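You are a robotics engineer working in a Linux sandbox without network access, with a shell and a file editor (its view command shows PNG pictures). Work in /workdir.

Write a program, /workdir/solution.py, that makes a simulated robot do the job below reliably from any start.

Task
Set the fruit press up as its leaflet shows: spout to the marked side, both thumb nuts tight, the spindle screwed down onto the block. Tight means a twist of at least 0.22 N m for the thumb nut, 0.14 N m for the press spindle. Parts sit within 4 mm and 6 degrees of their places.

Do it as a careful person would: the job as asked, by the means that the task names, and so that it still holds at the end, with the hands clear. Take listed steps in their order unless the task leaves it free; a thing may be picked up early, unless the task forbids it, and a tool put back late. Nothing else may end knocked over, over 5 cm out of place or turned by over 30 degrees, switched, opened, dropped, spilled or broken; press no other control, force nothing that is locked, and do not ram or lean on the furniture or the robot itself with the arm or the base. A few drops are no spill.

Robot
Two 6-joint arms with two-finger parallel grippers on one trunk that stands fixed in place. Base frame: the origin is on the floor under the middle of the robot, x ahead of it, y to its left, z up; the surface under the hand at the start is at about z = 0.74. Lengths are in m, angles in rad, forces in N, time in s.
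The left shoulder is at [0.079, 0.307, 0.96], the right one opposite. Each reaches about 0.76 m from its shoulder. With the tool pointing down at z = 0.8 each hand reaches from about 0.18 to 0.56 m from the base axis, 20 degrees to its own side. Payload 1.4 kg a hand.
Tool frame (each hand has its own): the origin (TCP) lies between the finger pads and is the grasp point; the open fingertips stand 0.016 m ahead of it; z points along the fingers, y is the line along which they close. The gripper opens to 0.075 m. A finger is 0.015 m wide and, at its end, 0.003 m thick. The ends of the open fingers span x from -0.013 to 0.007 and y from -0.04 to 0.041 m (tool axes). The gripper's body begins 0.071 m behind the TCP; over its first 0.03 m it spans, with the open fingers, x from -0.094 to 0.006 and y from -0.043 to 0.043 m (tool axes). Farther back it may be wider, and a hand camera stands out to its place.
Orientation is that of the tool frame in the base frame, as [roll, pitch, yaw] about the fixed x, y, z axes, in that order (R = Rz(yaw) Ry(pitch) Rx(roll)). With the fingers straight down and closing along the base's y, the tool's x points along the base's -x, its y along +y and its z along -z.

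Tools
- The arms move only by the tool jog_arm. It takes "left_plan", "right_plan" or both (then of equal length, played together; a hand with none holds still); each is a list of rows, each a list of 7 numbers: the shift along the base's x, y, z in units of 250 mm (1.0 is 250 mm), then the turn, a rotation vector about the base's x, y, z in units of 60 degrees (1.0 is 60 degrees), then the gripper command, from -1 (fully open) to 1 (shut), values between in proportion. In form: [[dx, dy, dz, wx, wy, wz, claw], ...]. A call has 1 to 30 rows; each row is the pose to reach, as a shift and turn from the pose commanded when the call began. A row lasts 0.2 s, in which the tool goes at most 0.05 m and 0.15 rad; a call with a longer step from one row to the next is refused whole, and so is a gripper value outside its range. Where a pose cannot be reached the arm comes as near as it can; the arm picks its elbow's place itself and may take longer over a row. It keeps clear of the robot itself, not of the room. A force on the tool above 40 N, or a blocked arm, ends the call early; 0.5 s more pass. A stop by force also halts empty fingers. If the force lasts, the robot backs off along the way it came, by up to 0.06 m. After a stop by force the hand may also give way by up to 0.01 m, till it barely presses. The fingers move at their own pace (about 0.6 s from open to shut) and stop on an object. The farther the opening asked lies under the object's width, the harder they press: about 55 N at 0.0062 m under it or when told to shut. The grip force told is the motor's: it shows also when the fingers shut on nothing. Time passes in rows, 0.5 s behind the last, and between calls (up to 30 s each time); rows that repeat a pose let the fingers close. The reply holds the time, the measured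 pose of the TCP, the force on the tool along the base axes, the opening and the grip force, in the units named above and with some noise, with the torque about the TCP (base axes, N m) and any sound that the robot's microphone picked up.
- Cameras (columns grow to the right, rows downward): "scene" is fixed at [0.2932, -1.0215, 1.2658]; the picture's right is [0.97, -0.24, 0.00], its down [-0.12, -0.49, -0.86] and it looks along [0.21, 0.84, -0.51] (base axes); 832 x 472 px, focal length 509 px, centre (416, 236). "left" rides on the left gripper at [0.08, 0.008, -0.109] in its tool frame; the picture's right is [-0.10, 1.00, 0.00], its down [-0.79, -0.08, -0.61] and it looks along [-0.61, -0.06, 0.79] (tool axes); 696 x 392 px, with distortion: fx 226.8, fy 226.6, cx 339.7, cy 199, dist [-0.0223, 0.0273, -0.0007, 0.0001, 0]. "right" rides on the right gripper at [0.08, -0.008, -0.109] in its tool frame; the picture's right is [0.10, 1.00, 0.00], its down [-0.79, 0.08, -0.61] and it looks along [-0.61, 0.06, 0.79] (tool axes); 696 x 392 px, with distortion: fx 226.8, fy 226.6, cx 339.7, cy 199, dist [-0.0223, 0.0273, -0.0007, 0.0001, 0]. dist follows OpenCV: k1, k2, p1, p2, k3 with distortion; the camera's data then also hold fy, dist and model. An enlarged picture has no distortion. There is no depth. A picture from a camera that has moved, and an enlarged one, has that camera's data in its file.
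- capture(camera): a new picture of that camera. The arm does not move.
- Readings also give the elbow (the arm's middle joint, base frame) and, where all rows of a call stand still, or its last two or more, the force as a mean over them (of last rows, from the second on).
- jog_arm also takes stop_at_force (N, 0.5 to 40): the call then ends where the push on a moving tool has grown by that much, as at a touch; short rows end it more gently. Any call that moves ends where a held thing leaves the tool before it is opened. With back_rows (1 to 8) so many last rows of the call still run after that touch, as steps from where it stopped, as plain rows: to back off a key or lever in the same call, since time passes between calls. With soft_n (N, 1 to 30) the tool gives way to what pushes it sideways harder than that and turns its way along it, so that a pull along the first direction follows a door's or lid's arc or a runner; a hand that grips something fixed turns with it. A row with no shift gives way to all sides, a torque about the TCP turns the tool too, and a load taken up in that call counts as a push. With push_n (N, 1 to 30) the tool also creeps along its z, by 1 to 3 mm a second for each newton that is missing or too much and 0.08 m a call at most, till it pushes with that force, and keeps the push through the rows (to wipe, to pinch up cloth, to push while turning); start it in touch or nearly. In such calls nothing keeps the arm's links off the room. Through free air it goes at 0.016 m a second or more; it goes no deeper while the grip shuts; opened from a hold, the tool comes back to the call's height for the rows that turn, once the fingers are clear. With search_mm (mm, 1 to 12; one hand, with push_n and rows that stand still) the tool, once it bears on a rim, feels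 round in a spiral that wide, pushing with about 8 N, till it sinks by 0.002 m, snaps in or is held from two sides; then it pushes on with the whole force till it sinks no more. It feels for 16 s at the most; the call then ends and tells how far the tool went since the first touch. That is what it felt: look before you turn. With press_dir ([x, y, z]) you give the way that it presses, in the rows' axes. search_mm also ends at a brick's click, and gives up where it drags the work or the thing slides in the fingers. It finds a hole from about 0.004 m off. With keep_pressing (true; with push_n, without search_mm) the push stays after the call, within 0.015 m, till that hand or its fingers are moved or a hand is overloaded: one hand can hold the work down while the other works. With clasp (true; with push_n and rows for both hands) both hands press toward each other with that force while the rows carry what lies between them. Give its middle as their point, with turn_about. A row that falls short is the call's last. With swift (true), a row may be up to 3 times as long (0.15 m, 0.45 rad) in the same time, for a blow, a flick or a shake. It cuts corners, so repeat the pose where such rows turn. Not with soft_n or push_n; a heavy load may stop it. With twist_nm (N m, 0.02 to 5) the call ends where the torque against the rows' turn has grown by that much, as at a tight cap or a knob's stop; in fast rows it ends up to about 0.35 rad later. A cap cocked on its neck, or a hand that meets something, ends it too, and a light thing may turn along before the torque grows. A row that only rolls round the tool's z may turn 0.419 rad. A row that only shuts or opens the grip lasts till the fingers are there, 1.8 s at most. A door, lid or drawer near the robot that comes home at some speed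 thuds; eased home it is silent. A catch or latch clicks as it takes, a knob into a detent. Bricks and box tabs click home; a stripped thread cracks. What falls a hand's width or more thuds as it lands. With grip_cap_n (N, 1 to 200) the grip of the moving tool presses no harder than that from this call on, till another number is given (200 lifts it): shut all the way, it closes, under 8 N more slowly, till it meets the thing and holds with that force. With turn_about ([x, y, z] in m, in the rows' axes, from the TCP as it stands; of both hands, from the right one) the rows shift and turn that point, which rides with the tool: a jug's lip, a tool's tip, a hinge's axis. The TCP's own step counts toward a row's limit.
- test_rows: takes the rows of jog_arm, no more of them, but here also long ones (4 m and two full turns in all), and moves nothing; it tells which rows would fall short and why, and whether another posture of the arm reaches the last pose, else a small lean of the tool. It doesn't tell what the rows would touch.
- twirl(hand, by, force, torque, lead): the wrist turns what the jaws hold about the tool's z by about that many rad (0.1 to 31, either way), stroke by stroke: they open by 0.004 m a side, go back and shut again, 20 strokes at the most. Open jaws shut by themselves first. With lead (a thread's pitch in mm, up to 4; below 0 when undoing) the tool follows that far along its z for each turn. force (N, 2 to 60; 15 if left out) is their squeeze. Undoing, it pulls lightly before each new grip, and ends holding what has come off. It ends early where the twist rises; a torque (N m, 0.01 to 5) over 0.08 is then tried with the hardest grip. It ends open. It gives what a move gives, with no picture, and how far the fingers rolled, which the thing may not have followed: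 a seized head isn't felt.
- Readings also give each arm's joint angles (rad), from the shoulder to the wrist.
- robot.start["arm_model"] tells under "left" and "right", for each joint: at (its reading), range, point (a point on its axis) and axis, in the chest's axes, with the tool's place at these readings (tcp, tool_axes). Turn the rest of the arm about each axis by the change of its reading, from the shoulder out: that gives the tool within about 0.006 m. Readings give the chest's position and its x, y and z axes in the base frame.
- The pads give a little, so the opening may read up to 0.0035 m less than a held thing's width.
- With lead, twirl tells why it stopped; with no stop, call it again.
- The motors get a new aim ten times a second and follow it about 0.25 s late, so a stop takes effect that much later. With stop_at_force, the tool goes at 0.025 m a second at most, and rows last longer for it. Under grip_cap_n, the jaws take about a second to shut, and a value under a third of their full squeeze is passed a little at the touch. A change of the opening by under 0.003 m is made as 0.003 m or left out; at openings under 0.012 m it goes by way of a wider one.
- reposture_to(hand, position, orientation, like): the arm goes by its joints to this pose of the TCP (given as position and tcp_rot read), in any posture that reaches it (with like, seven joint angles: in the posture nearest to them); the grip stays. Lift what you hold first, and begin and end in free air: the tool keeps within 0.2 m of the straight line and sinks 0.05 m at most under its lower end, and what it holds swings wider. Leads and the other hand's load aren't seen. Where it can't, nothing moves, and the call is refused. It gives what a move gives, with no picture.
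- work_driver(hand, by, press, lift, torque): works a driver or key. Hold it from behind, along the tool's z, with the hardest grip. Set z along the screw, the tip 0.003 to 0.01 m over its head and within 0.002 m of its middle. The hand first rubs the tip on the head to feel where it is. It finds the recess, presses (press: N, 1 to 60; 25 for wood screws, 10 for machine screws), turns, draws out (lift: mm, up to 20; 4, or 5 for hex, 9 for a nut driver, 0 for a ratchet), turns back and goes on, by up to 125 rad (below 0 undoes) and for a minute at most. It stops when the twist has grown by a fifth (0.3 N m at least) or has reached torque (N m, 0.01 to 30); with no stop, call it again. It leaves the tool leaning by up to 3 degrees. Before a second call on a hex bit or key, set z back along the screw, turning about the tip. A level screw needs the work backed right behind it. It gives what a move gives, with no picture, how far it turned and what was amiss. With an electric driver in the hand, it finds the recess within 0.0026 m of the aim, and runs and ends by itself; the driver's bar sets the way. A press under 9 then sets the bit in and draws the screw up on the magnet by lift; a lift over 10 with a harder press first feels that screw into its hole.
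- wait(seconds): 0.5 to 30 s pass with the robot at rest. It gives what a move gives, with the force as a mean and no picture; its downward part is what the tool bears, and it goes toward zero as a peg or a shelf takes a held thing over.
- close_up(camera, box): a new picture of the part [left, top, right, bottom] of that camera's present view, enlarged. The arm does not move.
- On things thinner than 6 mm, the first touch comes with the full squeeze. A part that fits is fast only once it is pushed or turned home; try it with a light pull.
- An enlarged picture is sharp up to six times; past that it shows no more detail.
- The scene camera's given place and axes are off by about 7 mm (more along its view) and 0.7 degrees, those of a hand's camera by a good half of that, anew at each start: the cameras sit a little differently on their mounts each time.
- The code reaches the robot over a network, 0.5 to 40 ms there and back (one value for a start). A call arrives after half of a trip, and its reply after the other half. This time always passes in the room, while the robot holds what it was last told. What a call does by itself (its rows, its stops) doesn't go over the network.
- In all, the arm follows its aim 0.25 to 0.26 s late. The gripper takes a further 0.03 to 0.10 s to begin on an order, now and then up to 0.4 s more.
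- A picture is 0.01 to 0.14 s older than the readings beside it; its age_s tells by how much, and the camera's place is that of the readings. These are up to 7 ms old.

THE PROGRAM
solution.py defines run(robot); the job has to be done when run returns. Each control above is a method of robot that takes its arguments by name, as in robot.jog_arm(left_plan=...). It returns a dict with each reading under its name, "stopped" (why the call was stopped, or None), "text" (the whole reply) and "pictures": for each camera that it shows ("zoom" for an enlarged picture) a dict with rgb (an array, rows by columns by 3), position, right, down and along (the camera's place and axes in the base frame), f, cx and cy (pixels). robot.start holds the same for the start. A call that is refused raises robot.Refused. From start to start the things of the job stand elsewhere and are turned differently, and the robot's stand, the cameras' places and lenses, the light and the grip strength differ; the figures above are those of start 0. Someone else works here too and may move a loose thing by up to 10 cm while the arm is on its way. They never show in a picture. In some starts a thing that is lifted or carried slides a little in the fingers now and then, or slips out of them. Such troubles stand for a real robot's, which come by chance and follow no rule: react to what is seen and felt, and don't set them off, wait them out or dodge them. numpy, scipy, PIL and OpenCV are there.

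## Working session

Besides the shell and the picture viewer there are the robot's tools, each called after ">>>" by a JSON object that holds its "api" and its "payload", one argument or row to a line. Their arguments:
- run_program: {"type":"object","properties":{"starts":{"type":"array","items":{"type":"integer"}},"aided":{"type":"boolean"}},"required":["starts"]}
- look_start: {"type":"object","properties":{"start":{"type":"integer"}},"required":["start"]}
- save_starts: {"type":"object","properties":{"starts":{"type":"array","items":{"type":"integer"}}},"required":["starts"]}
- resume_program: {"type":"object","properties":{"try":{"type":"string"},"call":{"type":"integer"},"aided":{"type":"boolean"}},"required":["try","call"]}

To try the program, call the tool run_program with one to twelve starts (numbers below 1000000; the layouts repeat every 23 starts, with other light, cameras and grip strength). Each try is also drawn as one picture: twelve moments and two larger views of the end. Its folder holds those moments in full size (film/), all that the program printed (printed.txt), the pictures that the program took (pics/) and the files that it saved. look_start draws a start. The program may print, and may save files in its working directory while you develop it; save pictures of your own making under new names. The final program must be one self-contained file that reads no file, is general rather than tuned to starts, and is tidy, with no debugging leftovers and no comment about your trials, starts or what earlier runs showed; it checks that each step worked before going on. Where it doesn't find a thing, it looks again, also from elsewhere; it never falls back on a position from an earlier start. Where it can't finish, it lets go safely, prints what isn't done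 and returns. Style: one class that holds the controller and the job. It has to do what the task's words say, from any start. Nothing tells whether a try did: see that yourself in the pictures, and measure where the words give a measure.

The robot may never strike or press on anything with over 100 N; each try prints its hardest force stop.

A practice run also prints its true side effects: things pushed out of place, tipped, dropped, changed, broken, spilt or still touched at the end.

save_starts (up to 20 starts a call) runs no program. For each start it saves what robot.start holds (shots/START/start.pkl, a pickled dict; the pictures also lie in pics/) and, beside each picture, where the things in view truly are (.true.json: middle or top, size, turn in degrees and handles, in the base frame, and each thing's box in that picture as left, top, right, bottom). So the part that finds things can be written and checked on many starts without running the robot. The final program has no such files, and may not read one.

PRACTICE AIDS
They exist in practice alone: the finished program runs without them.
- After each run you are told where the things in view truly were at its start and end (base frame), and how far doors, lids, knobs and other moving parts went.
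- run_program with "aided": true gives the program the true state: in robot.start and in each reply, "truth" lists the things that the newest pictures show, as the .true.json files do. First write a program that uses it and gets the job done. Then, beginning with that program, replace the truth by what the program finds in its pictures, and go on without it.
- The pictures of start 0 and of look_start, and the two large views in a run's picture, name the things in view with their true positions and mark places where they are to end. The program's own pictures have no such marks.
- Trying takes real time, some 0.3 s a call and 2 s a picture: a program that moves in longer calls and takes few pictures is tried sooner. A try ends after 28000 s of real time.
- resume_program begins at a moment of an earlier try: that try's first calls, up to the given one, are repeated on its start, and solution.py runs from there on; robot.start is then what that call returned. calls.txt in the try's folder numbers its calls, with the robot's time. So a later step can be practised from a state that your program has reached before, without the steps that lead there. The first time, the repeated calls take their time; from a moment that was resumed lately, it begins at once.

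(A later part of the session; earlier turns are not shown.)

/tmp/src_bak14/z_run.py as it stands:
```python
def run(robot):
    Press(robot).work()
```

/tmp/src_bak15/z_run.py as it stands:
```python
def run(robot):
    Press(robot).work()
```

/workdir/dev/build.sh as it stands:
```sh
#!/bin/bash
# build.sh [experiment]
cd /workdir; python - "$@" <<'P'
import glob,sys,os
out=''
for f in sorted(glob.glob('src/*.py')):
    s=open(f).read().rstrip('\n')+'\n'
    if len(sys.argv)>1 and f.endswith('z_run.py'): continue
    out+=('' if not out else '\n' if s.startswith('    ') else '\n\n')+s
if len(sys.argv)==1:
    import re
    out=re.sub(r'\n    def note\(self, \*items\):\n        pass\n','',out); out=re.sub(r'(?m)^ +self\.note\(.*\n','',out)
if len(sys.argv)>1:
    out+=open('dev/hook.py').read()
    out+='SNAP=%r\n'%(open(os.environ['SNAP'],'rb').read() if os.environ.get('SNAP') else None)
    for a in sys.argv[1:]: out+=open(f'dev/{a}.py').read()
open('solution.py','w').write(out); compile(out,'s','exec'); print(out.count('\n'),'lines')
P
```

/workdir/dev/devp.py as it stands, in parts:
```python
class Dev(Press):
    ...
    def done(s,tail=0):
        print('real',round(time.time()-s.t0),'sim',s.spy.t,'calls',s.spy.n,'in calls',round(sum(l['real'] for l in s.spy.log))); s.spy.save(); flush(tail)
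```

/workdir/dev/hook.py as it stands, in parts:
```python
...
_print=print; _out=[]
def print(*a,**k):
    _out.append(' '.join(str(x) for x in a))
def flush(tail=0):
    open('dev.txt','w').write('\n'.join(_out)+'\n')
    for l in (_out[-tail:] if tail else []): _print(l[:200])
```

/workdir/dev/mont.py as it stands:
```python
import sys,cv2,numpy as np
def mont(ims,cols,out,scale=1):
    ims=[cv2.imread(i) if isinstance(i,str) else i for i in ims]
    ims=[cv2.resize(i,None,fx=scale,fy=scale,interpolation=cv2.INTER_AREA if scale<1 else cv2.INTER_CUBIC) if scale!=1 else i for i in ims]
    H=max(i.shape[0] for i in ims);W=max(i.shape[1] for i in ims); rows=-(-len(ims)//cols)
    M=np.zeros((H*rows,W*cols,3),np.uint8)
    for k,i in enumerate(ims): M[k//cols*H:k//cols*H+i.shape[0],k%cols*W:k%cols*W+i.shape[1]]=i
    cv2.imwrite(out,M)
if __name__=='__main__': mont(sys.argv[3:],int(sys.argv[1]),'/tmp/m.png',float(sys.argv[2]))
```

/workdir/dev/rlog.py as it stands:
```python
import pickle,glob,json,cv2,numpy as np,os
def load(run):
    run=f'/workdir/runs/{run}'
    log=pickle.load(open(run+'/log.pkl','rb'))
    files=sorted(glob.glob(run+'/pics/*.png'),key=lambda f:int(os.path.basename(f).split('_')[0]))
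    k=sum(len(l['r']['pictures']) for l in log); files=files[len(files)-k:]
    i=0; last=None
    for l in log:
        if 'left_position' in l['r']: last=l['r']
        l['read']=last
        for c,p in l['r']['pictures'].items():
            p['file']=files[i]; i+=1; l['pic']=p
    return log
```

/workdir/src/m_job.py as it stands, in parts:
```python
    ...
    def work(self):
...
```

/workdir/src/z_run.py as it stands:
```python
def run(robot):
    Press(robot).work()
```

View /tmp/m.png

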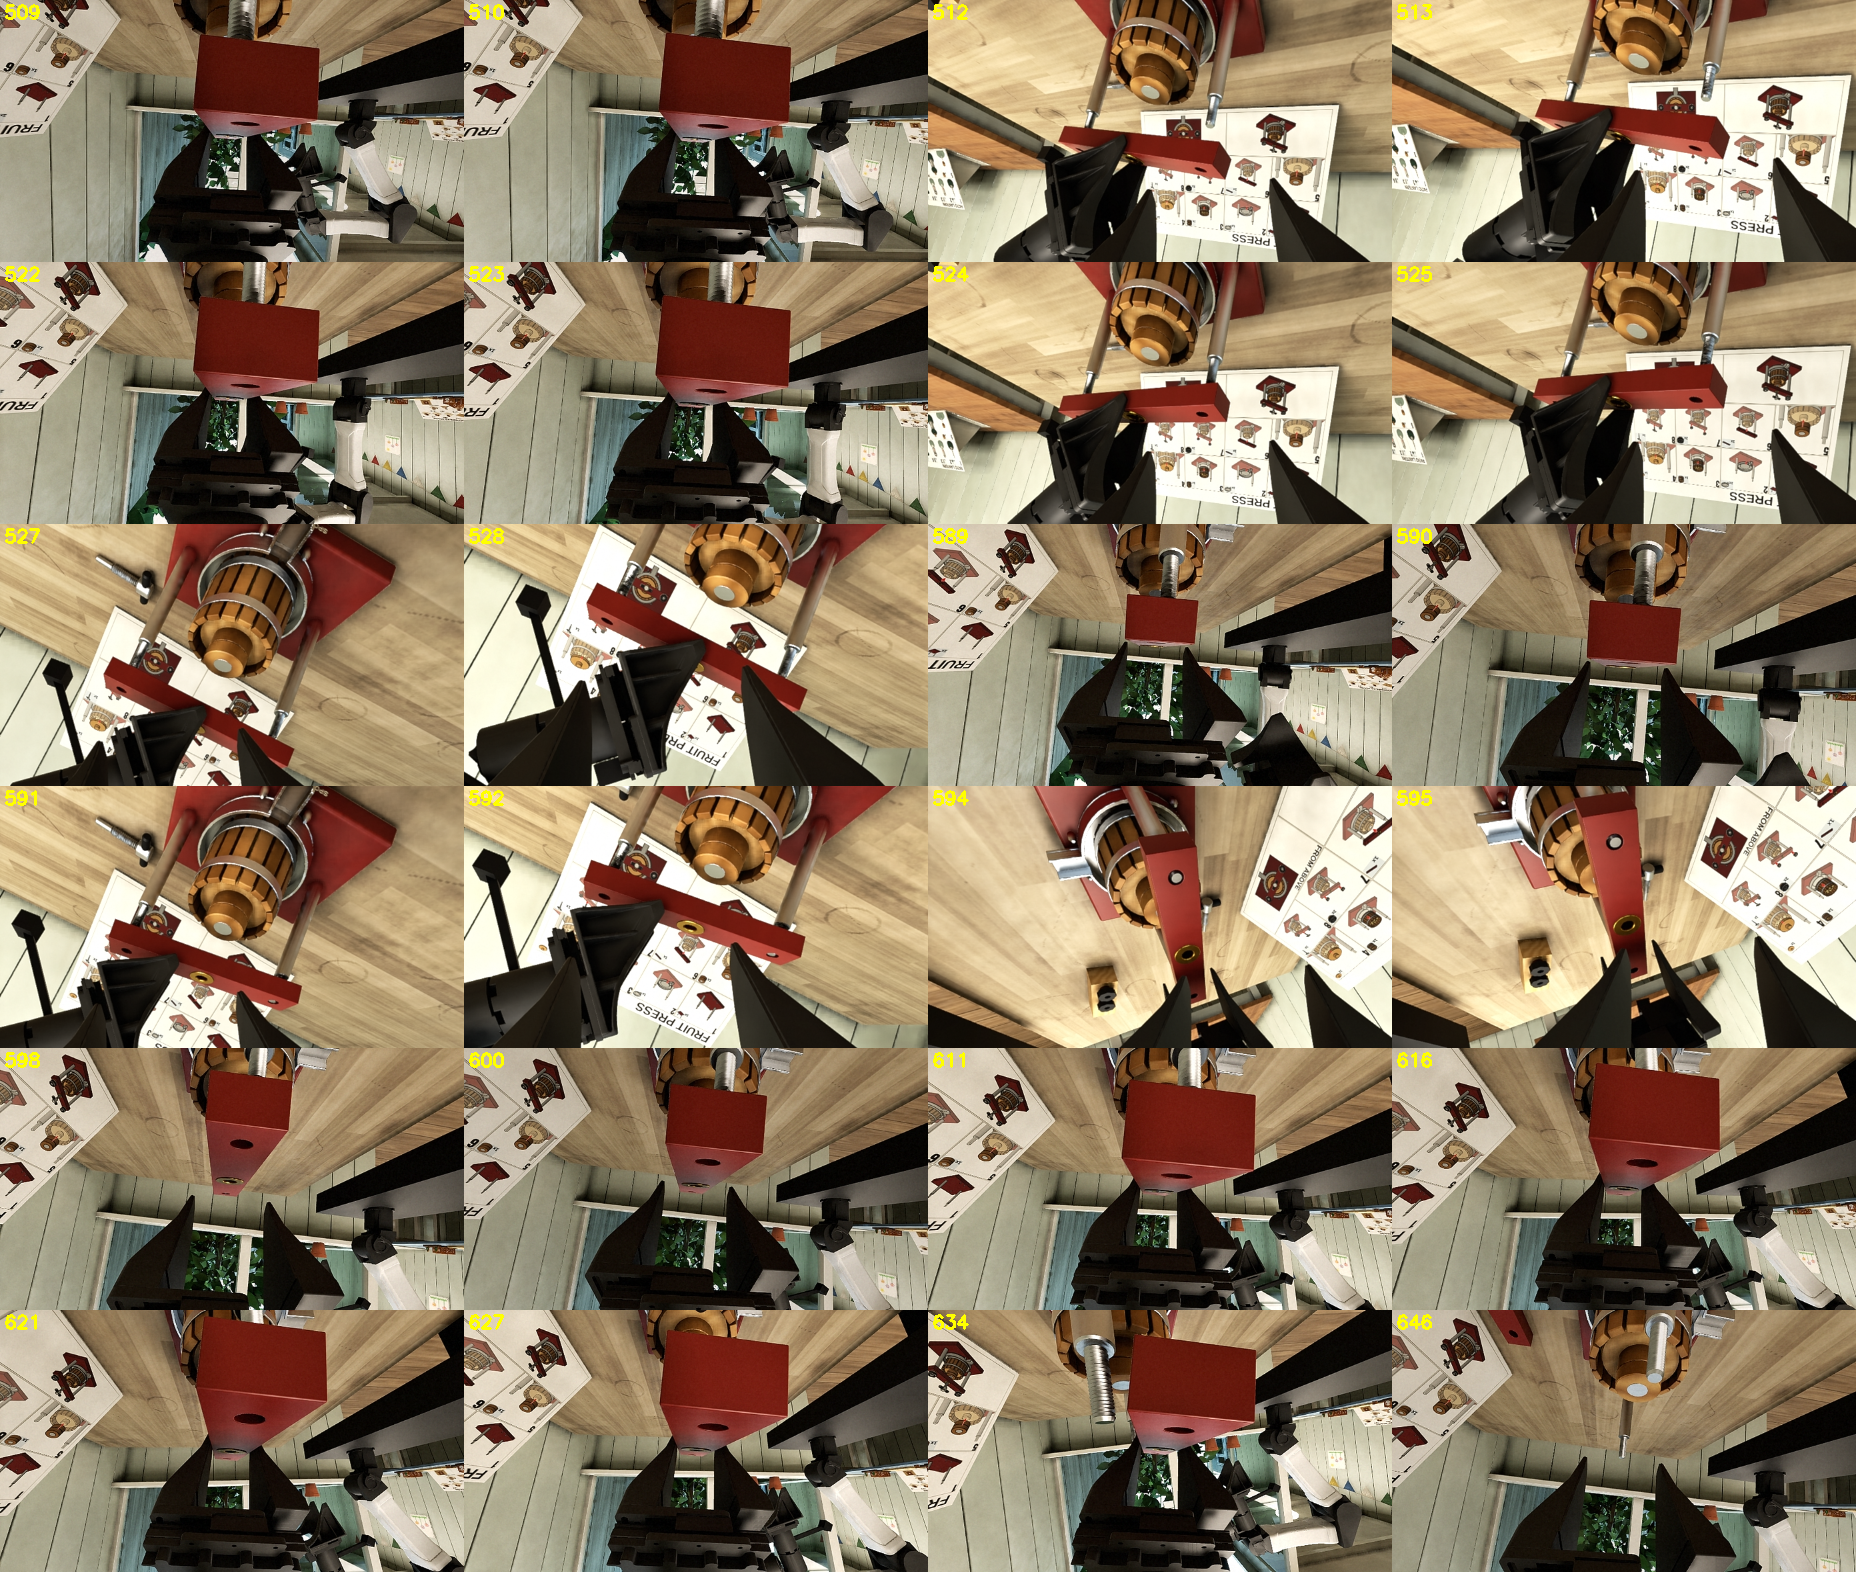

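```bash
cd /workdir; cp solution.py /tmp/solution_final_044.py; ls -t dev/e*.py | head -5; for f in $(ls -t dev/e*.py | head -3); do echo "== $f"; cat $f; done; cat dev/lib.py; tail -60 runs/043_start164/solution.py | cut -c1-220; grep -n "self.note" src/*.py | cut -c1-200
```

```text
dev/e18.py
dev/e17.py
dev/e16.py
dev/e15.py
dev/e14.py
== dev/e18.py
def run(robot):
    p=Dev(robot)
    try:
        p.survey(); d=p.choose_draw(); print('BEFORE',p.bench[:2,3],np.degrees(yaw_of(p.bench)))
        if d: p.draw(*d); p.survey()
        print('AFTER',p.bench[:2,3],np.degrees(yaw_of(p.places['frame'])),[(t['centre'],t['yaw']) for t in p.spy.truth if t['name']=='press frame'],len(p.places))
        part=PARTS['beam']; print('AFTER',[np.round(p.seat_costs(h,part,p.seat_of('beam')@part['seatings'])[:,part['penalties']<.15].min(),2) for h in SIDE])
    except Exception: print(traceback.format_exc())
    finally:
        for l in _out:
            if any(k in l for k in('draw','BEFORE','AFTER','Trying','Leaving','text','stopped','Trace')): _print(l[:150] if l[:5]!='Trace' else l[-400:])
        p.done(1)
== dev/e17.py
def run(robot):
    p=Dev(robot)
    try:
        p.install('beam'); print('DONE')
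    except Exception: print(traceback.format_exc())
    finally:
        for l in _out:
            if any(k in l for k in('miss','caught','plan','Trying','text','stopped','Trace','DONE','took','seated')): _print(l[:150] if l[:5]!='Trace' else l[-400:])
        p.withdraw(); p.done(1)
== dev/e16.py
def run(robot):
    p=Dev(robot); note=p.note
    def n2(w,*a):
        note(w,*a)
        if w in('towing','towed'): print('TRUE',[(t['centre'],t['yaw'],t['tilt']) for t in p.spy.truth if t['name']=='cross beam'])
    p.note=n2
    try:
        p.install('beam'); print('DONE')
    except Exception: print(traceback.format_exc())
    finally:
        for l in _out:
            if any(k in l for k in('TRUE','tow','plan','Trying','text','stopped','Trace','DONE','took','seated')): _print(l[:200] if l[:5]!='Trace' else l[-400:])
        p.withdraw(); p.done(1)
import glob,sys,os,pickle,json,time
import numpy as np
np.set_printoptions(precision=4,suppress=True,linewidth=170)
def source(upto='z'):
    return '\n\n'.join(open(f).read().rstrip('\n')+'\n' for f in sorted(glob.glob('/workdir/src/*.py')) if os.path.basename(f)[0]<=upto)
exec(compile(source(),'sol','exec'))
from rlog import load
from mont import mont
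def readpose(r,h): return rigid(Rotation.from_euler('xyz',r[h+'_tcp_rot']).as_matrix(), r[h+'_position'])
CAM0={h:rigid(np.array([[-0.0974*s,-0.787,-0.6092],[0.9953,-0.077*s,-0.0597*s],[0,-0.6122,0.7907]]),(0.0801,0.0079*s,-0.109)) for h,s in SIDE.items()}
for h in CAM0: CAM0[h][:3,:3]=Rotation.from_matrix(CAM0[h][:3,:3]).as_matrix()
def loadpic(l):
    p=dict(l['pic']); p['rgb']=cv2.imread(p['file'])[...,::-1].copy()
    if 'dist' in p:
        K=np.array([[p['f'],0,p['cx']-.5],[0,p['fy'],p['cy']-.5],[0,0,1]]); K2=K.copy(); K2[1,1]=p['f']; p['rgb']=cv2.undistort(p['rgb'],K,np.array(p['dist'],float),None,K2)
    p['tensors']={}; p['features']=features(p['rgb']); p['hand']=l['args']['camera']; p['read']=l['read']; p['centre']=np.array([p['cx'],p['cy']])-.5
    p['pose']=rigid(np.array([p['right'],p['down'],p['along']],float).T,p['position'])
    if p['hand']!='scene': p['pose']=readpose(l['read'],p['hand'])@CAM0[p['hand']]
    return p
def draw(pic,items,bodies=(),k=2,crop=True,r=16):
    im=cv2.resize(np.ascontiguousarray(pic['rgb'][...,::-1]),None,fx=k,fy=k,interpolation=cv2.INTER_CUBIC); allp=[]
    for j,(form,pose) in enumerate(items):
        _,uv,_=outline(pic,form,pose,list(bodies)+[it for i,it in enumerate(items) if i!=j]); uv=(uv+.5)*k-.5; allp.append(uv)
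        for p in uv: cv2.circle(im,(int(p[0]*16),int(p[1]*16)),r,[(255,255,0),(0,255,0),(255,0,255)][j%3],-1,cv2.LINE_AA,4)
    allp=np.vstack(allp)
    if crop and len(allp):
        a=np.maximum(allp.min(0)-25,0).astype(int); b=(allp.max(0)+25).astype(int); im=im[a[1]:b[1],a[0]:b[0]]
    return im
def truepose(t):
    c=np.array(t['centre'],float); Y=turn('z',np.radians(t['yaw']))
    if t['name']=='press spindle': return shift(*c)@Y@turn('x',np.radians(t['tilt']))@shift(z=-.048)
    c[2]=t['foot_top_z'][0]
    return shift(*c)@Y@shift(y=.016*(t['name']=='juice pan'))
def bundle(pics,Ms,make,par,free,rounds=4,L=4,bodies=lambda i:(),sig=1.0):
    for it in range(rounds):
        sh=make(par); A=np.zeros((len(free),)*2); b=np.zeros(len(free)); sc=[]
        shs=[make({**par,k:par[k]+1e-5}) for k in free]
        for i,pic in enumerate(pics):
            Ms[i],_,s=match([pic],sh,Ms[i],spread(.01,.01,.1,.1),bodies(i),widths=(L,3,2)); sc.append(s); M=Ms[i]
            eye=pic['pose'][:3,3]; e=apply(inv(M),eye)[0]
            q,uv,nrm=outline(pic,sh,M,bodies(i)); allq=apply(M,contours(sh,e)[0])
            idx=[np.argmin(norm(allq-x,axis=1)) for x in q]
            Jp=np.array([((project(pic,apply(M,contours(s2,e)[0][idx]))-uv)*nrm).sum(1)/1e-5 for s2 in shs]).T
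            pos,st=crossings(pic,uv,nrm,L+2)
            local=apply(inv(pic['pose']),q)
            g=(np.c_[nrm,-(nrm*local[:,:2]).sum(1)/local[:,2]]*pic['f']/local[:,2:])@pic['pose'][:3,:3].T; J=np.c_[g,np.cross(q-M[:3,3],g)]
            w=st*np.exp(-.5*(pos/sig)**2); w=w/(w.sum(1)+.15)[:,None]; W=w.sum(1); y=(w*pos).sum(1)
            Hi=inv(J.T@(J*W[:,None])+np.eye(6)*1); B=Jp.T@(J*W[:,None])
            A+=Jp.T@(Jp*W[:,None])-B@Hi@B.T; b+=Jp.T@y-B@Hi@J.T@y
        d=np.linalg.solve(A+np.eye(len(free))/.001**2,b)*1.3
        for k,v in zip(free,d): par[k]+=v
    print({k:round(float(v)*1000,2) for k,v in par.items()},np.round(sc,2))
    return par
def spypic(l):
    p=dict(l['pic']); p['rgb']=cv2.imread(p['file'])[...,::-1].copy(); p['tensors']={}; p['features']=features(p['rgb']); p['hand']=h=l['args']['camera']
    p['centre']=np.array([p['cx'],p['cy']])-.5; p['x']=x=l['extra']; p['tag']=l['tag']; p['n']=l['n']; p['truth']=l['r'].get('truth')
    p['q']=solve(h,readpose(x['reading'],h)); e=x['errors'][h]
    p['tool']=true_links(h,p['q'],e)[-1] if len(e)>15 else links(h,p['q']+sagged(h,p['q'],e))[-1]; p['pose']=p['tool']@nudge(EYE,np.r_[0,0,0,e[-3:]])@x['mounts'][h]
    return p
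exec(open('/workdir/dev/hook.py').read().split('_print=print')[0])
import types
def restore(run,n=None):
    L=load(run); st=int(run.split('start')[1])
    l=[l for l in L if l['extra'] and (n is None or l['n']<=n)][-1]; x=l['extra']
    start=dict(x['reading']); start['pictures']={h:dict(json.load(open(f'/workdir/runs/{run}/pics/000_{h}.json')),rgb=np.zeros((392,696,3))) for h in SIDE}
    P=Press(types.SimpleNamespace(start=start)); P.places=dict(x['places']); P.errors=dict(x['errors']); P.mounts=dict(x['mounts']); P.held=dict(x['held'])
    P.gape={h:start[h+'_grip_width'] for h in SIDE}
    return P,L
_print=print; _out=[]
def print(*a,**k):
    _out.append(' '.join(str(x) for x in a))
def flush(tail=0):
    open('dev.txt','w').write('\n'.join(_out)+'\n')
    for l in (_out[-tail:] if tail else []): _print(l[:200])
SNAP=None
class Dev(Press):
    def __init__(s,robot):
        s.spy=Spy(robot); d=pickle.loads(SNAP) if SNAP else {}
        if d: s.spy.start={**d.get("reading",{}),**robot.start}; s.spy.start['pictures']=d['lenses']; s.spy.n=d.pop('n')
        Press.__init__(s,s.spy); s.t0=time.time(); s.__dict__.update(d)
        s.spy.extra=lambda: dict(places=dict(s.places),errors=dict(s.errors),mounts=dict(s.mounts),reading={k:v for k,v in s.reading.items() if k not in('pictures','text','arm_model')},held=dict(s.held))
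    def true(s,name,near):
        c=[truepose(t) for t in s.spy.truth if NAMES.get(t['name'])==name.split()[0]]
        return min(c,key=lambda P:norm(P[:3,3]-near[:3,3])) if c else None
    def vs(s,name,pose):
        T=s.true(name,pose); F=s.true('frame',EYE)
        if F is not None: s.F=F
        if T is None or not hasattr(s,'F'): return ''
        return 'vs true '+str(mm(gap(T,s.F@inv(s.places['frame'])@pose)))
    def note(s,what,*a):
        head=f'[{s.spy.n} {s.spy.t:.0f}s] {what}'
        if what in('look','bearing','gauge','hold'):
            h,n,g,p,sc=a; s.spy.log[-1].update(tag=what,fit=(n,g,p,sc)); print(head,h,n,round(sc,2),mm(gap(g,p)),s.vs(n,p) if what in('gauge','look') else '')
        elif what=='scan':
            h,n,pt,p,sc,sh=a; s.spy.log[-1].update(tag=what,fit=(n,p,p,sc)); print(head,h,n,round(sc,2),round(sh,2),p[:3,3],s.vs(n,p) if 'frame' in s.places and sc>.5 else '')
        elif what=='plan':
            n,b=a; T=b[2]; print(head,n,b[1],'cost',round(b[0],2),'final' if b[4] else f'stage {b[3][:2,3]}','tilt',round(np.degrees(np.arccos(np.clip(-T[2,2],-1,1)))),'heading',round(np.degrees(np.arctan2(T[1,1],T[0,1])
        elif what=='miss': h=[h for h in SIDE if s.held[h]][0]; print(head,a[0],mm(a[1]),'F',s.reading[h+'_contact_force'],s.vs(a[0],s.tool(h)@s.held[h][1]))
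        elif what=='seated': print(head,a[0],None if a[1] is None else (mm(gap(a[2],a[1])),s.vs(a[0],a[1]),'z',round(float(a[1][2,3]-.74),4)))
        else: print(head,*[round(float(x),4) if isinstance(x,float) else x for x in a])
    def seeded(s):
        s.places=true_places(s.spy.truth); F=s.F=s.places['frame']
        for y in np.arange(.21,.4,.01):
            Lf=F@shift(.05,y,0)
            if clearance([(SHAPES[n],p) for n,p in s.places.items()],[(SHAPES['leaflet'],Lf)],0)>.015: break
        s.places['leaflet']=Lf
        for h in SIDE:
            s.travel(h,np.array([0,-.5,1.7,1.5,0,0])); print('fingers',s.find_fingers(h)); s.park(h)
        for h in SIDE: s.learn_arm(h)
        print('frame',mm(gap(F,s.places['frame']))); D=s.places['frame']@inv(F)
        s.places={k:v if k=='frame' else D@v for k,v in s.places.items()}
    KEEP=('places','sights','held','gape','errors','mounts','first_joints','aims','F','random')
    def snap(s,label=''):
        d={k:getattr(s,k) for k in s.KEEP if hasattr(s,k)}; d['lenses']={h:{k:(v if k!='rgb' else np.zeros(v.shape[:2]+(0,))) for k,v in p.items()} for h,p in s.lenses.items()}
        d['n']=s.spy.n; pickle.dump(d,open(f'snap{s.spy.n}.pkl','wb')); print('SNAP',s.spy.n,label); flush()
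    def done(s,tail=0):
        print('real',round(time.time()-s.t0),'sim',s.spy.t,'calls',s.spy.n,'in calls',round(sum(l['real'] for l in s.spy.log))); s.spy.save(); flush(tail)
def run(robot):
    p=Dev(robot); inst=p.install
    def install(n):
        print('INSTALL',n); inst(n); flush()
    p.install=install
    try: p.work()
    except Exception: print(traceback.format_exc())
    finally:
        for l in _out:
            if l.startswith(('Trying','Giving','Traceback','The press','While')): _print(l[:150] if l[:5]!='Trace' else l[-300:])
        p.done(1)
src/f_hands.py:134:            self.note("lead", hand, bool(self.held[hand]), norm(lead))
src/g_sight.py:71:        self.note("sight", hand, score, mm(gap(self.bench, seen)))
src/g_sight.py:136:        self.note("look", hand, name, guess, pose, score)
src/g_sight.py:153:        self.note("bearing", hand, "frame", frame, seen, score)
src/g_sight.py:164:            self.note("gauge", hand, name, guess, pose, score)
src/h_find.py:51:                self.note("scan", hand, name, point, pose, score, share)
src/h_find.py:70:            self.note("scan", hand, "frame", point, seen, score, share)
src/h_find.py:145:                    self.note("review", hand, name, score)
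src/h_find.py:173:        self.note("letters", np.round(self.letterings, 2))
src/i_move.py:66:        self.note("plan", name, (cost, hand, tool, tool, True))
src/i_move.py:86:        self.note("tows", len(options), min((o[:2] for o in options), default=None))
src/i_move.py:102:        self.note("draws", len(options), min((o[:2] for o in options), default=None))
src/i_move.py:141:        self.note("plan", hold["name"], (cost, hand, end @ hold["grips"][0], end, final))
src/i_move.py:170:        self.note("towing", self.tool(hand)[:3, 3])
src/i_move.py:173:        self.note("towed", self.tool(hand)[:3, 3], self.reading[hand + "_contact_force"], end[:3, 3], np.degrees(yaw_of(end)))
src/i_move.py:197:                self.note("drawn", mm(gap(goal, self.tool(hand))), self.reading[hand + "_contact_force"], self.reading[hand + "_grip_width"])
src/i_move.py:215:        self.note("took", hand, name, width)
src/i_move.py:239:            self.note("hold", hand, name, guess, seen, score)
src/i_move.py:322:            self.note("miss", name, miss)
src/i_move.py:346:                self.note("miss", self.held[hand][0], gap(self.tool(hand) @ self.held[hand][1], seat))
src/i_move.py:352:            self.note("caught", height(), lead() - free)
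src/i_move.py:368:        self.note("miss", name, gap(self.tool(hand) @ self.held[hand][1], seat))
src/i_move.py:372:        self.note("seated", name, seen, seat)
src/k_screw.py:25:        self.note("sweep", name, min(options))
src/k_screw.py:58:            self.note("cinch", self.twist(hand, point), heading_of(self.tool(hand)), width)
src/k_screw.py:97:            self.note("stroke", hand, name, angle, resists, self.twist(hand, point), point[2] - thread["grip"] - TABLE_Z)
src/k_screw.py:104:                self.note("tight", name, left, friction)
```

```bash
cd /workdir; sed -n 222,275p solution.py; sed -n 698,712p solution.py; for r in runs/04[0-3]*; do echo $r $(grep -c . $r/dev.txt 2>/dev/null); done; grep -n -i "beam" runs/043_start164/dev.txt | cut -c1-200 | head -60
```

```text
POST_X, POST_TOP, STUD_TOP, BASE_TOP = 0.088, 0.155, 0.192, 0.025
BEAM_TOP, BAR_Z = 0.021, 0.0852
PINS = turn("z", np.radians([45, 135, -70, -110])) @ shift(x=0.072)
ACROSS = turn("y", PI / 2)


def frame_shape():
    parts = box((-0.111, -0.079, 0.0044), (0.111, 0.079, 0.024), (30, 24, 0))
    for post in shift(x=np.array([-POST_X, POST_X])):
        parts += (tube(0.0082, BASE_TOP, POST_TOP, 20, post) + ring(0.0082, 0.026, 12, post)
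                  + ring(0.0082, POST_TOP, 12, post) + tube(0.0046, POST_TOP, STUD_TOP - 0.001, 10, post)
                  + ring(0.004, STUD_TOP - 0.0005, 8, post))
    for pin in PINS:
        parts += tube(0.0035, BASE_TOP, BASE_TOP + 0.012, 0, pin)
    return shape(parts)


def pan_shape():
    arc = (0.22 - PI / 2, 1.5 * PI - 0.22)
    parts = (tube(0.066, 0.002, 0.0213, 4, bore=0.063) + tube(0.064, 0, 0.004) + tube(0.04, 0, 0.009)
             + ring(0.066, 0.0213, 70, arc=arc) + ring(0.063, 0.0213, 70, arc=arc) + ring(0.066, 0.0023, 50, arc=arc)
             + ring(0.0427, 0.0044, 30) + ring(0.04, 0.009, 44) + box((-0.013, -0.0974, 0.006), (0.013, -0.065, 0.008)))
    for side in (-1, 1):
        inner, outer = 0.0099 * side, 0.0131 * side
        parts += (box((min(inner, outer), -0.0974, 0.006), (max(inner, outer), -0.065, 0.0193))
                  + line((outer, -0.0974, 0.006), (outer, -0.0974, 0.0193), 6))
        for x, z in ((inner, 0.0193), (outer, 0.0193), (outer, 0.006)):
            parts += line((x, -0.068, z), (x, -0.0964, z), 12)
    return shape(parts)


def basket_shape():
    parts = (tube(0.051, 0, 0.084, bore=0.0442) + tube(0.0442, 0, 0.062)
             + ring(0.051, 0.084, 72) + ring(0.0442, 0.084, 72))
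    for low, high in ((0.0092, 0.0202), (0.0573, 0.0666)):
        parts += tube(0.0522, low, high, 4, bore=0.051) + ring(0.0522, low, 50) + ring(0.0522, high, 50)
    return shape(parts)


def plate_shape():
    return shape(tube(0.0421, 0.001, 0.0103, 3) + tube(0.0407, 0, 0.012) + ring(0.0421, 0.0103, 70)
                 + ring(0.0407, 0.012, 50) + ring(0.0416, 0.0003, 50) + tube(0.0128, 0.012, 0.0258, 6)
                 + tube(0.011, 0.012, 0.028) + ring(0.0128, 0.0126, 24) + ring(0.0128, 0.0258, 24)
                 + ring(0.011, 0.028, 24))


def spindle_shape():
    bar = shift(z=BAR_Z) @ ACROSS
    return shape(tube(0.0044, 0.001, 0.03, 12) + ring(0.0036, 0, 12) + tube(0.0059, 0.03, 0.0747, 20)
                 + ring(0.0059, 0.03, 10) + tube(0.011, 0.0747, 0.094, 8) + ring(0.011, 0.0747, 24)
                 + ring(0.011, 0.094, 24) + tube(0.0066, -0.0281, 0.0281, 30, bar)
                 + ring(0.0066, -0.0281, 16, bar) + ring(0.0066, 0.0281, 16, bar))




# How the parts are gripped and where they go.

TILTS = np.radians([-30, -20, -10, 0, 10, 20, 30, 40, 45, 50])
ANY_WAY = turn("z", np.arange(24) * PI / 12)
FINE_WAYS = turn("z", np.arange(96) * PI / 48)
EITHER_WAY = turn("z", np.array([0, PI]))
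ONE_WAY = EYE[None]
RUN_UP, LIFT, HOVER = 0.05, 0.035, 0.015
DRAW = 0.035  # how far a post is drawn where the frame stands at the end of the arms' reach
WELL_IN = 0.013  # from this depth on, a seat guides its part
HOOK_SPOTS = (-0.085, -0.065, -0.04, 0.04, 0.065, 0.085)
# Costs in planning: of a grip that only serves to fetch a part, and of a stop on the table for a new grip.
ROUGH, DETOUR = 1.5, 3.5
runs/040_start138 796
runs/040_start139 762
runs/040_start140 774
runs/040_start141 845
runs/040_start144 904
runs/040_start146 728
runs/040_start147 740
runs/040_start149 790
runs/040_start150 756
runs/040_start152 749
runs/040_start155 899
runs/040_start157 728
runs/041_start157 303
runs/042_start155 129
runs/042_start157 135
runs/043_start155 943
runs/043_start157 918
runs/043_start164 802
runs/043_start169 739
runs/043_start171 821
runs/043_start176 834
runs/043_start177 779
runs/043_start178 889
runs/043_start179 786
runs/043_start180 839
runs/043_start201 918
runs/043_start203 875
20:[43 73s] scan left beam 0.4 1.0 [0.4182 0.0637 0.7585] 
21:[44 73s] scan left beam 0.84 0.96 [ 0.6042 -0.3423  0.7351] 
37:[70 102s] look right beam 0.87 [-1.2, 3.1, 3.0, -0.2, -0.2, -0.4] vs true [4.0, -3.6, -1.9, -0.2, -0.3, 0.3]
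47:[90 129s] review left beam 0.8897
142:[222 307s] review left beam 0.8944
207:[299 387s] review left beam 0.9004
273:[376 467s] review left beam 0.8957
338:[452 549s] review left beam 0.9037
343:INSTALL beam
344:[457 551s] plan beam right cost 5.15 final tilt 20 heading -7 at [0.    0.    0.012]
345:[460 558s] look right beam 0.82 [-1.7, -0.1, 1.0, 0.1, 0.2, -0.1] vs true [2.2, -3.7, -0.9, -0.2, -0.1, 0.2]
346:[462 559s] look right beam 0.85 [-0.4, 0.4, 0.8, 0.0, 0.1, 0.1] vs true [1.8, -3.2, -0.1, -0.1, -0.0, 0.3]
347:[464 562s] took right beam 0.0359
349:[467 566s] hold right beam 0.83 [0.6, -0.0, -0.3, -0.1, 0.1, 0.3] 
350:[467 566s] plan beam right cost 4.19 stage [ 0.4614 -0.162 ] tilt 20 heading -24 at 
352:[470 577s] hold right beam 0.85 [-0.6, 0.3, 0.1, 0.1, -0.1, -0.0] 
353:[476 585s] look right beam 0.85 [-1.8, 1.7, 0.5, 0.0, 0.0, 0.1] vs true [1.2, -0.0, 0.5, 0.0, 0.0, -0.2]
354:[476 585s] plan beam right cost 2.19 final tilt 50 heading -23 at [ 0.    -0.     0.012]
355:[478 589s] look right beam 0.8 [-1.2, -0.6, -1.1, -0.2, -0.2, -0.2] vs true [-0.1, -0.6, -0.6, -0.1, -0.2, -0.4]
356:[480 591s] look right beam 0.73 [0.2, -1.6, 0.2, -0.2, -0.2, -0.1] vs true [0.2, -2.2, -0.4, -0.3, -0.4, -0.5]
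363:[488 598s] took right beam 0.0359
366:[492 603s] hold right beam 0.81 [0.7, -0.1, 0.1, -0.6, 0.0, -0.4] 
367:[492 603s] plan beam right cost 1.04 final tilt 49 heading -270 at 
372:[499 617s] hold right beam 0.68 [1.0, -0.9, 0.4, 0.5, 0.0, -0.2] 
374:[501 617s] gauge right beam 0.79 [0.9, -0.3, 0.4, 0.1, -0.2, -0.5] vs true [3.8, -0.3, 2.9, 0.5, 0.1, -1.3]
376:[504 620s] gauge left beam 0.77 [2.1, -0.8, -2.6, -1.5, -0.7, -1.1] vs true [5.1, -0.8, -1.1, -1.1, -0.4, -1.9]
377:[504 620s] miss beam [0.2, 1.4, -8.8, 0.4, -0.1, -0.1] F [-0.4, -0.4, -5.1] vs true [2.8, -0.4, -0.2, -0.4, 0.1, -0.9]
382:[509 623s] gauge right beam 0.74 [-1.2, 0.7, 0.4, -0.4, 0.6, 1.0] vs true [1.5, -0.4, 0.8, -0.4, 0.4, -0.1]
384:[511 623s] gauge left beam 0.74 [1.2, 0.2, -0.5, -0.7, -0.6, -0.5] vs true [3.9, -0.8, -0.2, -0.7, -0.8, -1.6]
386:[514 627s] gauge left beam 0.81 [-1.9, 2.3, 0.6, -0.5, -0.1, 0.9] vs true [0.8, 1.2, 0.9, -0.5, -0.3, -0.2]
387:[514 627s] miss beam [2.0, -0.9, -0.7, 0.3, 0.1, -0.6] F [-1.2, -0.7, -4.7] vs true [1.0, -0.1, 0.7, -0.3, -0.1, -0.4]
397:[524 633s] gauge right beam 0.63 [-0.6, 0.0, 0.5, 0.3, 2.1, 2.5] vs true [1.7, -1.7, 0.9, 0.2, 2.0, 1.7]
399:[526 633s] gauge left beam 0.79 [-1.3, 2.7, 0.5, -0.1, 0.0, 0.4] vs true [1.1, 1.0, 0.9, -0.2, -0.0, -0.5]
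401:[529 637s] gauge left beam 0.85 [-0.1, 1.5, -0.7, 0.2, -1.0, 0.3] vs true [2.3, -0.3, -0.3, 0.2, -1.1, -0.6]
402:[529 637s] miss beam [0.6, -0.8, 0.8, -0.1, -0.7, -0.7] F [0.4, 1.0, -3.7] vs true [1.4, -0.2, 0.2, 0.1, 0.7, -0.3]
405:[532 640s] miss beam [-0.0, 0.4, -34.6, -0.1, -0.1, 0.2] F [2.8, 1.0, -3.1] vs true [1.0, 0.6, 0.6, 0.1, 0.1, -0.2]
406:[533 641s] miss beam [1.6, 0.3, -32.2, 0.0, -0.0, 0.1] F [-7.4, -3.0, -5.4] vs true [0.4, 1.7, 0.2, -0.0, 0.0, -0.1]
407:[534 642s] miss beam [1.5, -0.2, -33.1, 0.0, 0.1, 0.1] F [4.8, 2.5, -3.2] vs true [-0.5, 2.2, 0.1, -0.0, -0.1, -0.1]
408:[535 643s] miss beam [-1.4, -0.7, -26.1, -0.4, 0.6, 0.0] F [7.1, 3.9, -1.6] vs true [0.4, 0.7, 0.1, 0.4, -0.5, -0.0]
409:[536 644s] miss beam [-0.1, 0.4, -14.9, 0.0, 0.1, 0.1] F [0.4, 0.0, -3.4] vs true [1.1, 0.6, -0.1, -0.0, -0.1, -0.1]
410:[537 646s] miss beam [-0.2, 0.2, -7.5, -0.1, 0.2, 0.0] F [1.7, 0.4, -3.1] vs true [0.2, 0.8, -0.5, 0.1, -0.2, -0.0]
411:[538 647s] miss beam [0.3, -0.0, -1.6, 0.2, 0.0, -0.4] F [-3.6, -2.3, -3.7] vs true [-0.3, 1.0, -1.4, -0.2, -0.0, 0.4]
412:[539 648s] miss beam [-0.9, 0.0, 0.4, 0.1, -0.1, -0.1] F [1.6, 0.5, -1.4] vs true [0.9, 1.0, -0.4, -0.1, 0.1, 0.1]
413:[539 648s] miss beam [-0.9, 0.0, 0.4, 0.1, -0.1, -0.1] F [1.6, 0.5, -1.4] vs true [0.9, 1.0, -0.4, -0.1, 0.1, 0.1]
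415:[544 653s] gauge right beam 0.76 [0.3, -1.7, 1.0, 0.5, -0.4, 0.0] vs true [1.1, -1.5, -0.6, 0.2, -0.3, 0.2]
417:[546 653s] gauge left beam 0.83 [0.5, -0.5, 1.4, 0.6, -0.9, 0.1] vs true [1.3, -0.3, -0.2, 0.3, -0.9, 0.3]
419:[549 657s] gauge left beam 0.84 [-0.6, -2.8, 4.9, 0.2, -0.3, -0.2] vs true [0.2, -2.6, 3.3, -0.1, -0.3, -0.0]
420:[549 657s] seated beam ([0.8, -2.1, 0.7, 0.4, -0.6, 0.2], 'vs true [0.8, -1.1, 0.7, 0.4, -0.6, 0.2]', 'z', 0.1567)
```

```bash
cd /workdir; cat > dev/e19.py <<'E'
def run(robot):
    p=Dev(robot); inst=p.install
    def install(n):
        print('INSTALL',n)
        if n=='nut 1': raise RuntimeError('enough')
        inst(n); flush()
    p.install=install
    try: p.work()
    except Exception: print(traceback.format_exc())
    finally:
        for l in _out:
            if l.startswith(('Trying','Giving','Traceback','The press','While')) or 'caught' in l: _print(l[:150] if l[:5]!='Trace' else l[-300:])
        p.done(1)
E
dev/build.sh e19; nproc; sed -n 305,375p src/i_move.py
```

```text
2063 lines
2
        watcher = OTHER[hand]
        yield from [hand, watcher] if eyes else [hand]
        if self.view(watcher, name, pose, [self.camera(hand)[:3, 3]] + eyes[-1:], beside, with_frame=True):
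            eyes.append(self.camera(watcher)[:3, 3])
            yield watcher

    def line_up(self, hand, goal, eyes, beside):
        """Brings the held part to a pose at the frame, under the eyes of both cameras."""
        name = self.held[hand][0]
        for _ in range(4):
            first = not eyes
            seen = self.gauge(name, self.tool(hand) @ self.held[hand][1], self.watchers(hand, name, goal, eyes, beside),
                              spread(0.003, 0.003, 0.04, 0.04))
            if seen is None:
                raise InterruptedError(f"the {name} can't be made out in the hand")
            self.held_at(hand, seen)
            miss = gap(seen, goal)
            self.note("miss", name, miss)
            if norm(miss[:2]) > 0.001 or abs(miss[2]) > 0.003 or norm(miss[3:]) > 0.02:
                self.settle(hand, self.tool_for(hand, goal), 0.0005)
            if norm(miss[:2]) < 0.002 and abs(miss[2]) < 0.005 and not first:
                return

    def lower(self, hand, seat, start):
        """Lowers the held part into its seat, and tries round about if it catches. Tells whether it sank."""
        def height():
            return (inv(seat) @ self.tool(hand) @ self.held[hand][1])[2, 3]

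        def lead():
            return self.read_pose(hand)[2, 3] - self.aims[hand][2, 3]

        free, down = lead(), -0.003 if self.held[hand][0] in THREADS else 0.0012
        for attempt, radius in enumerate([0, *np.linspace(0.0018, 0.003, 7)]):
            aim = seat @ shift(radius * np.cos(2.4 * attempt), radius * np.sin(2.4 * attempt))
            if attempt:
                start = height() + 0.003
                self.relax(hand)
                self.settle(hand, self.tool_for(hand, shift(z=start) @ aim), 0.001)
            levels = np.r_[start - 0.003, start - 0.006, np.arange(start - 0.009, 0, -0.007), -0.001, -0.003, -0.003]
            for level in levels:
                self.glide(hand, self.tool_for(hand, shift(z=max(level, -0.003)) @ aim), 0.15)
                self.note("miss", self.held[hand][0], gap(self.tool(hand) @ self.held[hand][1], seat))
                pressing = lead() - free > (0.03 if self.sunk(hand) > WELL_IN else 0.01)
                if height() < down or pressing and height() > level + 0.0035:
                    break
            if height() < 0.0035 or self.sunk(hand) > WELL_IN:
                return True
            self.note("caught", height(), lead() - free)
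        return False

    def insert(self, hand, seat):
        """Lines the held part up over its seat, lowers it in, lets go and checks where it sits."""
        name = self.held[hand][0]
        depth, eyes = PARTS[name]["depth"], []
        ends = self.tool_for(hand, shift(z=[depth + HOVER, 0]) @ seat)
        path = [body for joints in self.joints_for(hand, ends) for body in self.arm(hand, joints)[BARE_ARM]]
        self.carry(hand, ends[0])
        self.check_hold(hand)
        self.line_up(hand, shift(z=depth + 0.004) @ seat, eyes, path)
        if not self.lower(hand, seat, depth + 0.004):
            raise InterruptedError(f"the {name} doesn't go in")
        if name not in ("beam", "spindle"):
            self.line_up(hand, seat if name in THREADS else shift(z=0.001) @ seat, eyes, path)
        self.note("miss", name, gap(self.tool(hand) @ self.held[hand][1], seat))
        self.let_go(hand)
        hands = self.watchers(hand, name, seat, eyes)
        seen = self.gauge(name, self.places[name], hands, spread(0.003, 0.003, 0.03, 0.04))
        self.note("seated", name, seen, seat)
        if seen is None:
            raise InterruptedError(f"the {name} is not in its seat")
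        self.places[name] = seen
```

>>> {"api": "run_program", "payload": {
  "starts": [1028,1051,1074,1097],
  "aided": true
}}

```text
start 1028: the program crashed; ended at 0 s after 0 calls; force stops 0; side effects: none; picture: runs/046_start1028/film.png
truly, at the start (base frame, m): juice pan middle [0.425, 0.205, 0.751], turned -89.0 degrees; slatted press basket middle [0.495, -0.198, 0.782], turned -85.0 degrees; pressing plate middle [0.282, 0.375, 0.754], turned -29.0 degrees; packing block middle [0.511, 0.434, 0.756], turned 114.0 degrees; cross beam middle [0.642, -0.358, 0.751], turned -4.0 degrees; thumb nut middle [0.365, -0.279, 0.793], turned -108.0 degrees; thumb nut middle [0.349, -0.327, 0.793], turned -108.0 degrees; press spindle middle [0.604, -0.18, 0.748], turned -180.0 degrees; spindle rest middle [0.348, -0.331, 0.761], turned -108.0 degrees; press frame middle [0.495, 0.0, 0.833], turned -90.0 degrees
truly, at the end (base frame, m): juice pan middle [0.425, 0.205, 0.751], turned -89.0 degrees; slatted press basket middle [0.495, -0.198, 0.782], turned -85.0 degrees; pressing plate middle [0.282, 0.375, 0.754], turned -29.0 degrees; packing block middle [0.511, 0.434, 0.756], turned 114.0 degrees; cross beam middle [0.642, -0.358, 0.751], turned -4.0 degrees; thumb nut middle [0.365, -0.279, 0.793], turned -108.0 degrees; thumb nut middle [0.349, -0.327, 0.793], turned -108.0 degrees; press spindle middle [0.604, -0.18, 0.748], turned -180.0 degrees; spindle rest middle [0.348, -0.331, 0.761], turned -108.0 degrees; press frame middle [0.495, 0.0, 0.833], turned -90.0 degrees
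Traceback (most recent call last):
  File "solution.py", line 2052, in run
    p=Dev(robot); inst=p.install
      ^^^
NameError: name 'Dev' is not defined

start 1051: the program crashed; ended at 0 s after 0 calls; force stops 0; side effects: none; picture: runs/046_start1051/film.png
truly, at the start (base frame, m): juice pan middle [0.425, 0.205, 0.751], turned -89.0 degrees; slatted press basket middle [0.495, -0.198, 0.782], turned -85.0 degrees; pressing plate middle [0.282, 0.375, 0.754], turned -29.0 degrees; packing block middle [0.511, 0.434, 0.756], turned 114.0 degrees; cross beam middle [0.642, -0.358, 0.751], turned -4.0 degrees; thumb nut middle [0.365, -0.279, 0.793], turned -108.0 degrees; thumb nut middle [0.349, -0.327, 0.793], turned -108.0 degrees; press spindle middle [0.604, -0.18, 0.748], turned -180.0 degrees; spindle rest middle [0.348, -0.331, 0.761], turned -108.0 degrees; press frame middle [0.495, 0.0, 0.833], turned -90.0 degrees
truly, at the end (base frame, m): juice pan middle [0.425, 0.205, 0.751], turned -89.0 degrees; slatted press basket middle [0.495, -0.198, 0.782], turned -85.0 degrees; pressing plate middle [0.282, 0.375, 0.754], turned -29.0 degrees; packing block middle [0.511, 0.434, 0.756], turned 114.0 degrees; cross beam middle [0.642, -0.358, 0.751], turned -4.0 degrees; thumb nut middle [0.365, -0.279, 0.793], turned -108.0 degrees; thumb nut middle [0.349, -0.327, 0.793], turned -108.0 degrees; press spindle middle [0.604, -0.18, 0.748], turned -180.0 degrees; spindle rest middle [0.348, -0.331, 0.761], turned -108.0 degrees; press frame middle [0.495, 0.0, 0.833], turned -90.0 degrees
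Traceback (most recent call last):
  File "solution.py", line 2052, in run
    p=Dev(robot); inst=p.install
      ^^^
NameError: name 'Dev' is not defined

start 1074: the program crashed; ended at 0 s after 0 calls; force stops 0; side effects: none; picture: runs/046_start1074/film.png
truly, at the start (base frame, m): juice pan middle [0.425, 0.205, 0.751], turned -89.0 degrees; slatted press basket middle [0.495, -0.198, 0.782], turned -85.0 degrees; pressing plate middle [0.282, 0.375, 0.754], turned -29.0 degrees; packing block middle [0.511, 0.434, 0.756], turned 114.0 degrees; cross beam middle [0.642, -0.358, 0.751], turned -4.0 degrees; thumb nut middle [0.365, -0.279, 0.793], turned -108.0 degrees; thumb nut middle [0.349, -0.327, 0.793], turned -108.0 degrees; press spindle middle [0.604, -0.18, 0.748], turned -180.0 degrees; spindle rest middle [0.348, -0.331, 0.761], turned -108.0 degrees
truly, at the end (base frame, m): juice pan middle [0.425, 0.205, 0.751], turned -89.0 degrees; slatted press basket middle [0.495, -0.198, 0.782], turned -85.0 degrees; pressing plate middle [0.282, 0.375, 0.754], turned -29.0 degrees; packing block middle [0.511, 0.434, 0.756], turned 114.0 degrees; cross beam middle [0.642, -0.358, 0.751], turned -4.0 degrees; thumb nut middle [0.365, -0.279, 0.793], turned -108.0 degrees; thumb nut middle [0.349, -0.327, 0.793], turned -108.0 degrees; press spindle middle [0.604, -0.18, 0.748], turned -180.0 degrees; spindle rest middle [0.348, -0.331, 0.761], turned -108.0 degrees
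Traceback (most recent call last):
  File "solution.py", line 2052, in run
    p=Dev(robot); inst=p.install
      ^^^
NameError: name 'Dev' is not defined

start 1097: the program crashed; ended at 0 s after 0 calls; force stops 0; side effects: none; picture: runs/046_start1097/film.png
truly, at the start (base frame, m): juice pan middle [0.425, 0.205, 0.751], turned -89.0 degrees; slatted press basket middle [0.495, -0.198, 0.782], turned -85.0 degrees; pressing plate middle [0.282, 0.375, 0.754], turned -29.0 degrees; packing block middle [0.511, 0.434, 0.756], turned 114.0 degrees; cross beam middle [0.642, -0.358, 0.751], turned -4.0 degrees; thumb nut middle [0.365, -0.279, 0.793], turned -108.0 degrees; thumb nut middle [0.349, -0.327, 0.793], turned -108.0 degrees; press spindle middle [0.604, -0.18, 0.748], turned -180.0 degrees; spindle rest middle [0.348, -0.331, 0.761], turned -108.0 degrees; press frame middle [0.495, 0.0, 0.833], turned -90.0 degrees
truly, at the end (base frame, m): juice pan middle [0.425, 0.205, 0.751], turned -89.0 degrees; slatted press basket middle [0.495, -0.198, 0.782], turned -85.0 degrees; pressing plate middle [0.282, 0.375, 0.754], turned -29.0 degrees; packing block middle [0.511, 0.434, 0.756], turned 114.0 degrees; cross beam middle [0.642, -0.358, 0.751], turned -4.0 degrees; thumb nut middle [0.365, -0.279, 0.793], turned -108.0 degrees; thumb nut middle [0.349, -0.327, 0.793], turned -108.0 degrees; press spindle middle [0.604, -0.18, 0.748], turned -180.0 degrees; spindle rest middle [0.348, -0.331, 0.761], turned -108.0 degrees; press frame middle [0.495, 0.0, 0.833], turned -90.0 degrees
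Traceback (most recent call last):
  File "solution.py", line 2052, in run
    p=Dev(robot); inst=p.install
      ^^^
NameError: name 'Dev' is not defined
```

```bash
cd /workdir; grep -l "^class Dev" dev/*.py; dev/build.sh devp e19; grep -c "^class Dev" solution.py
```

```text
dev/devp.py
2105 lines
1
```

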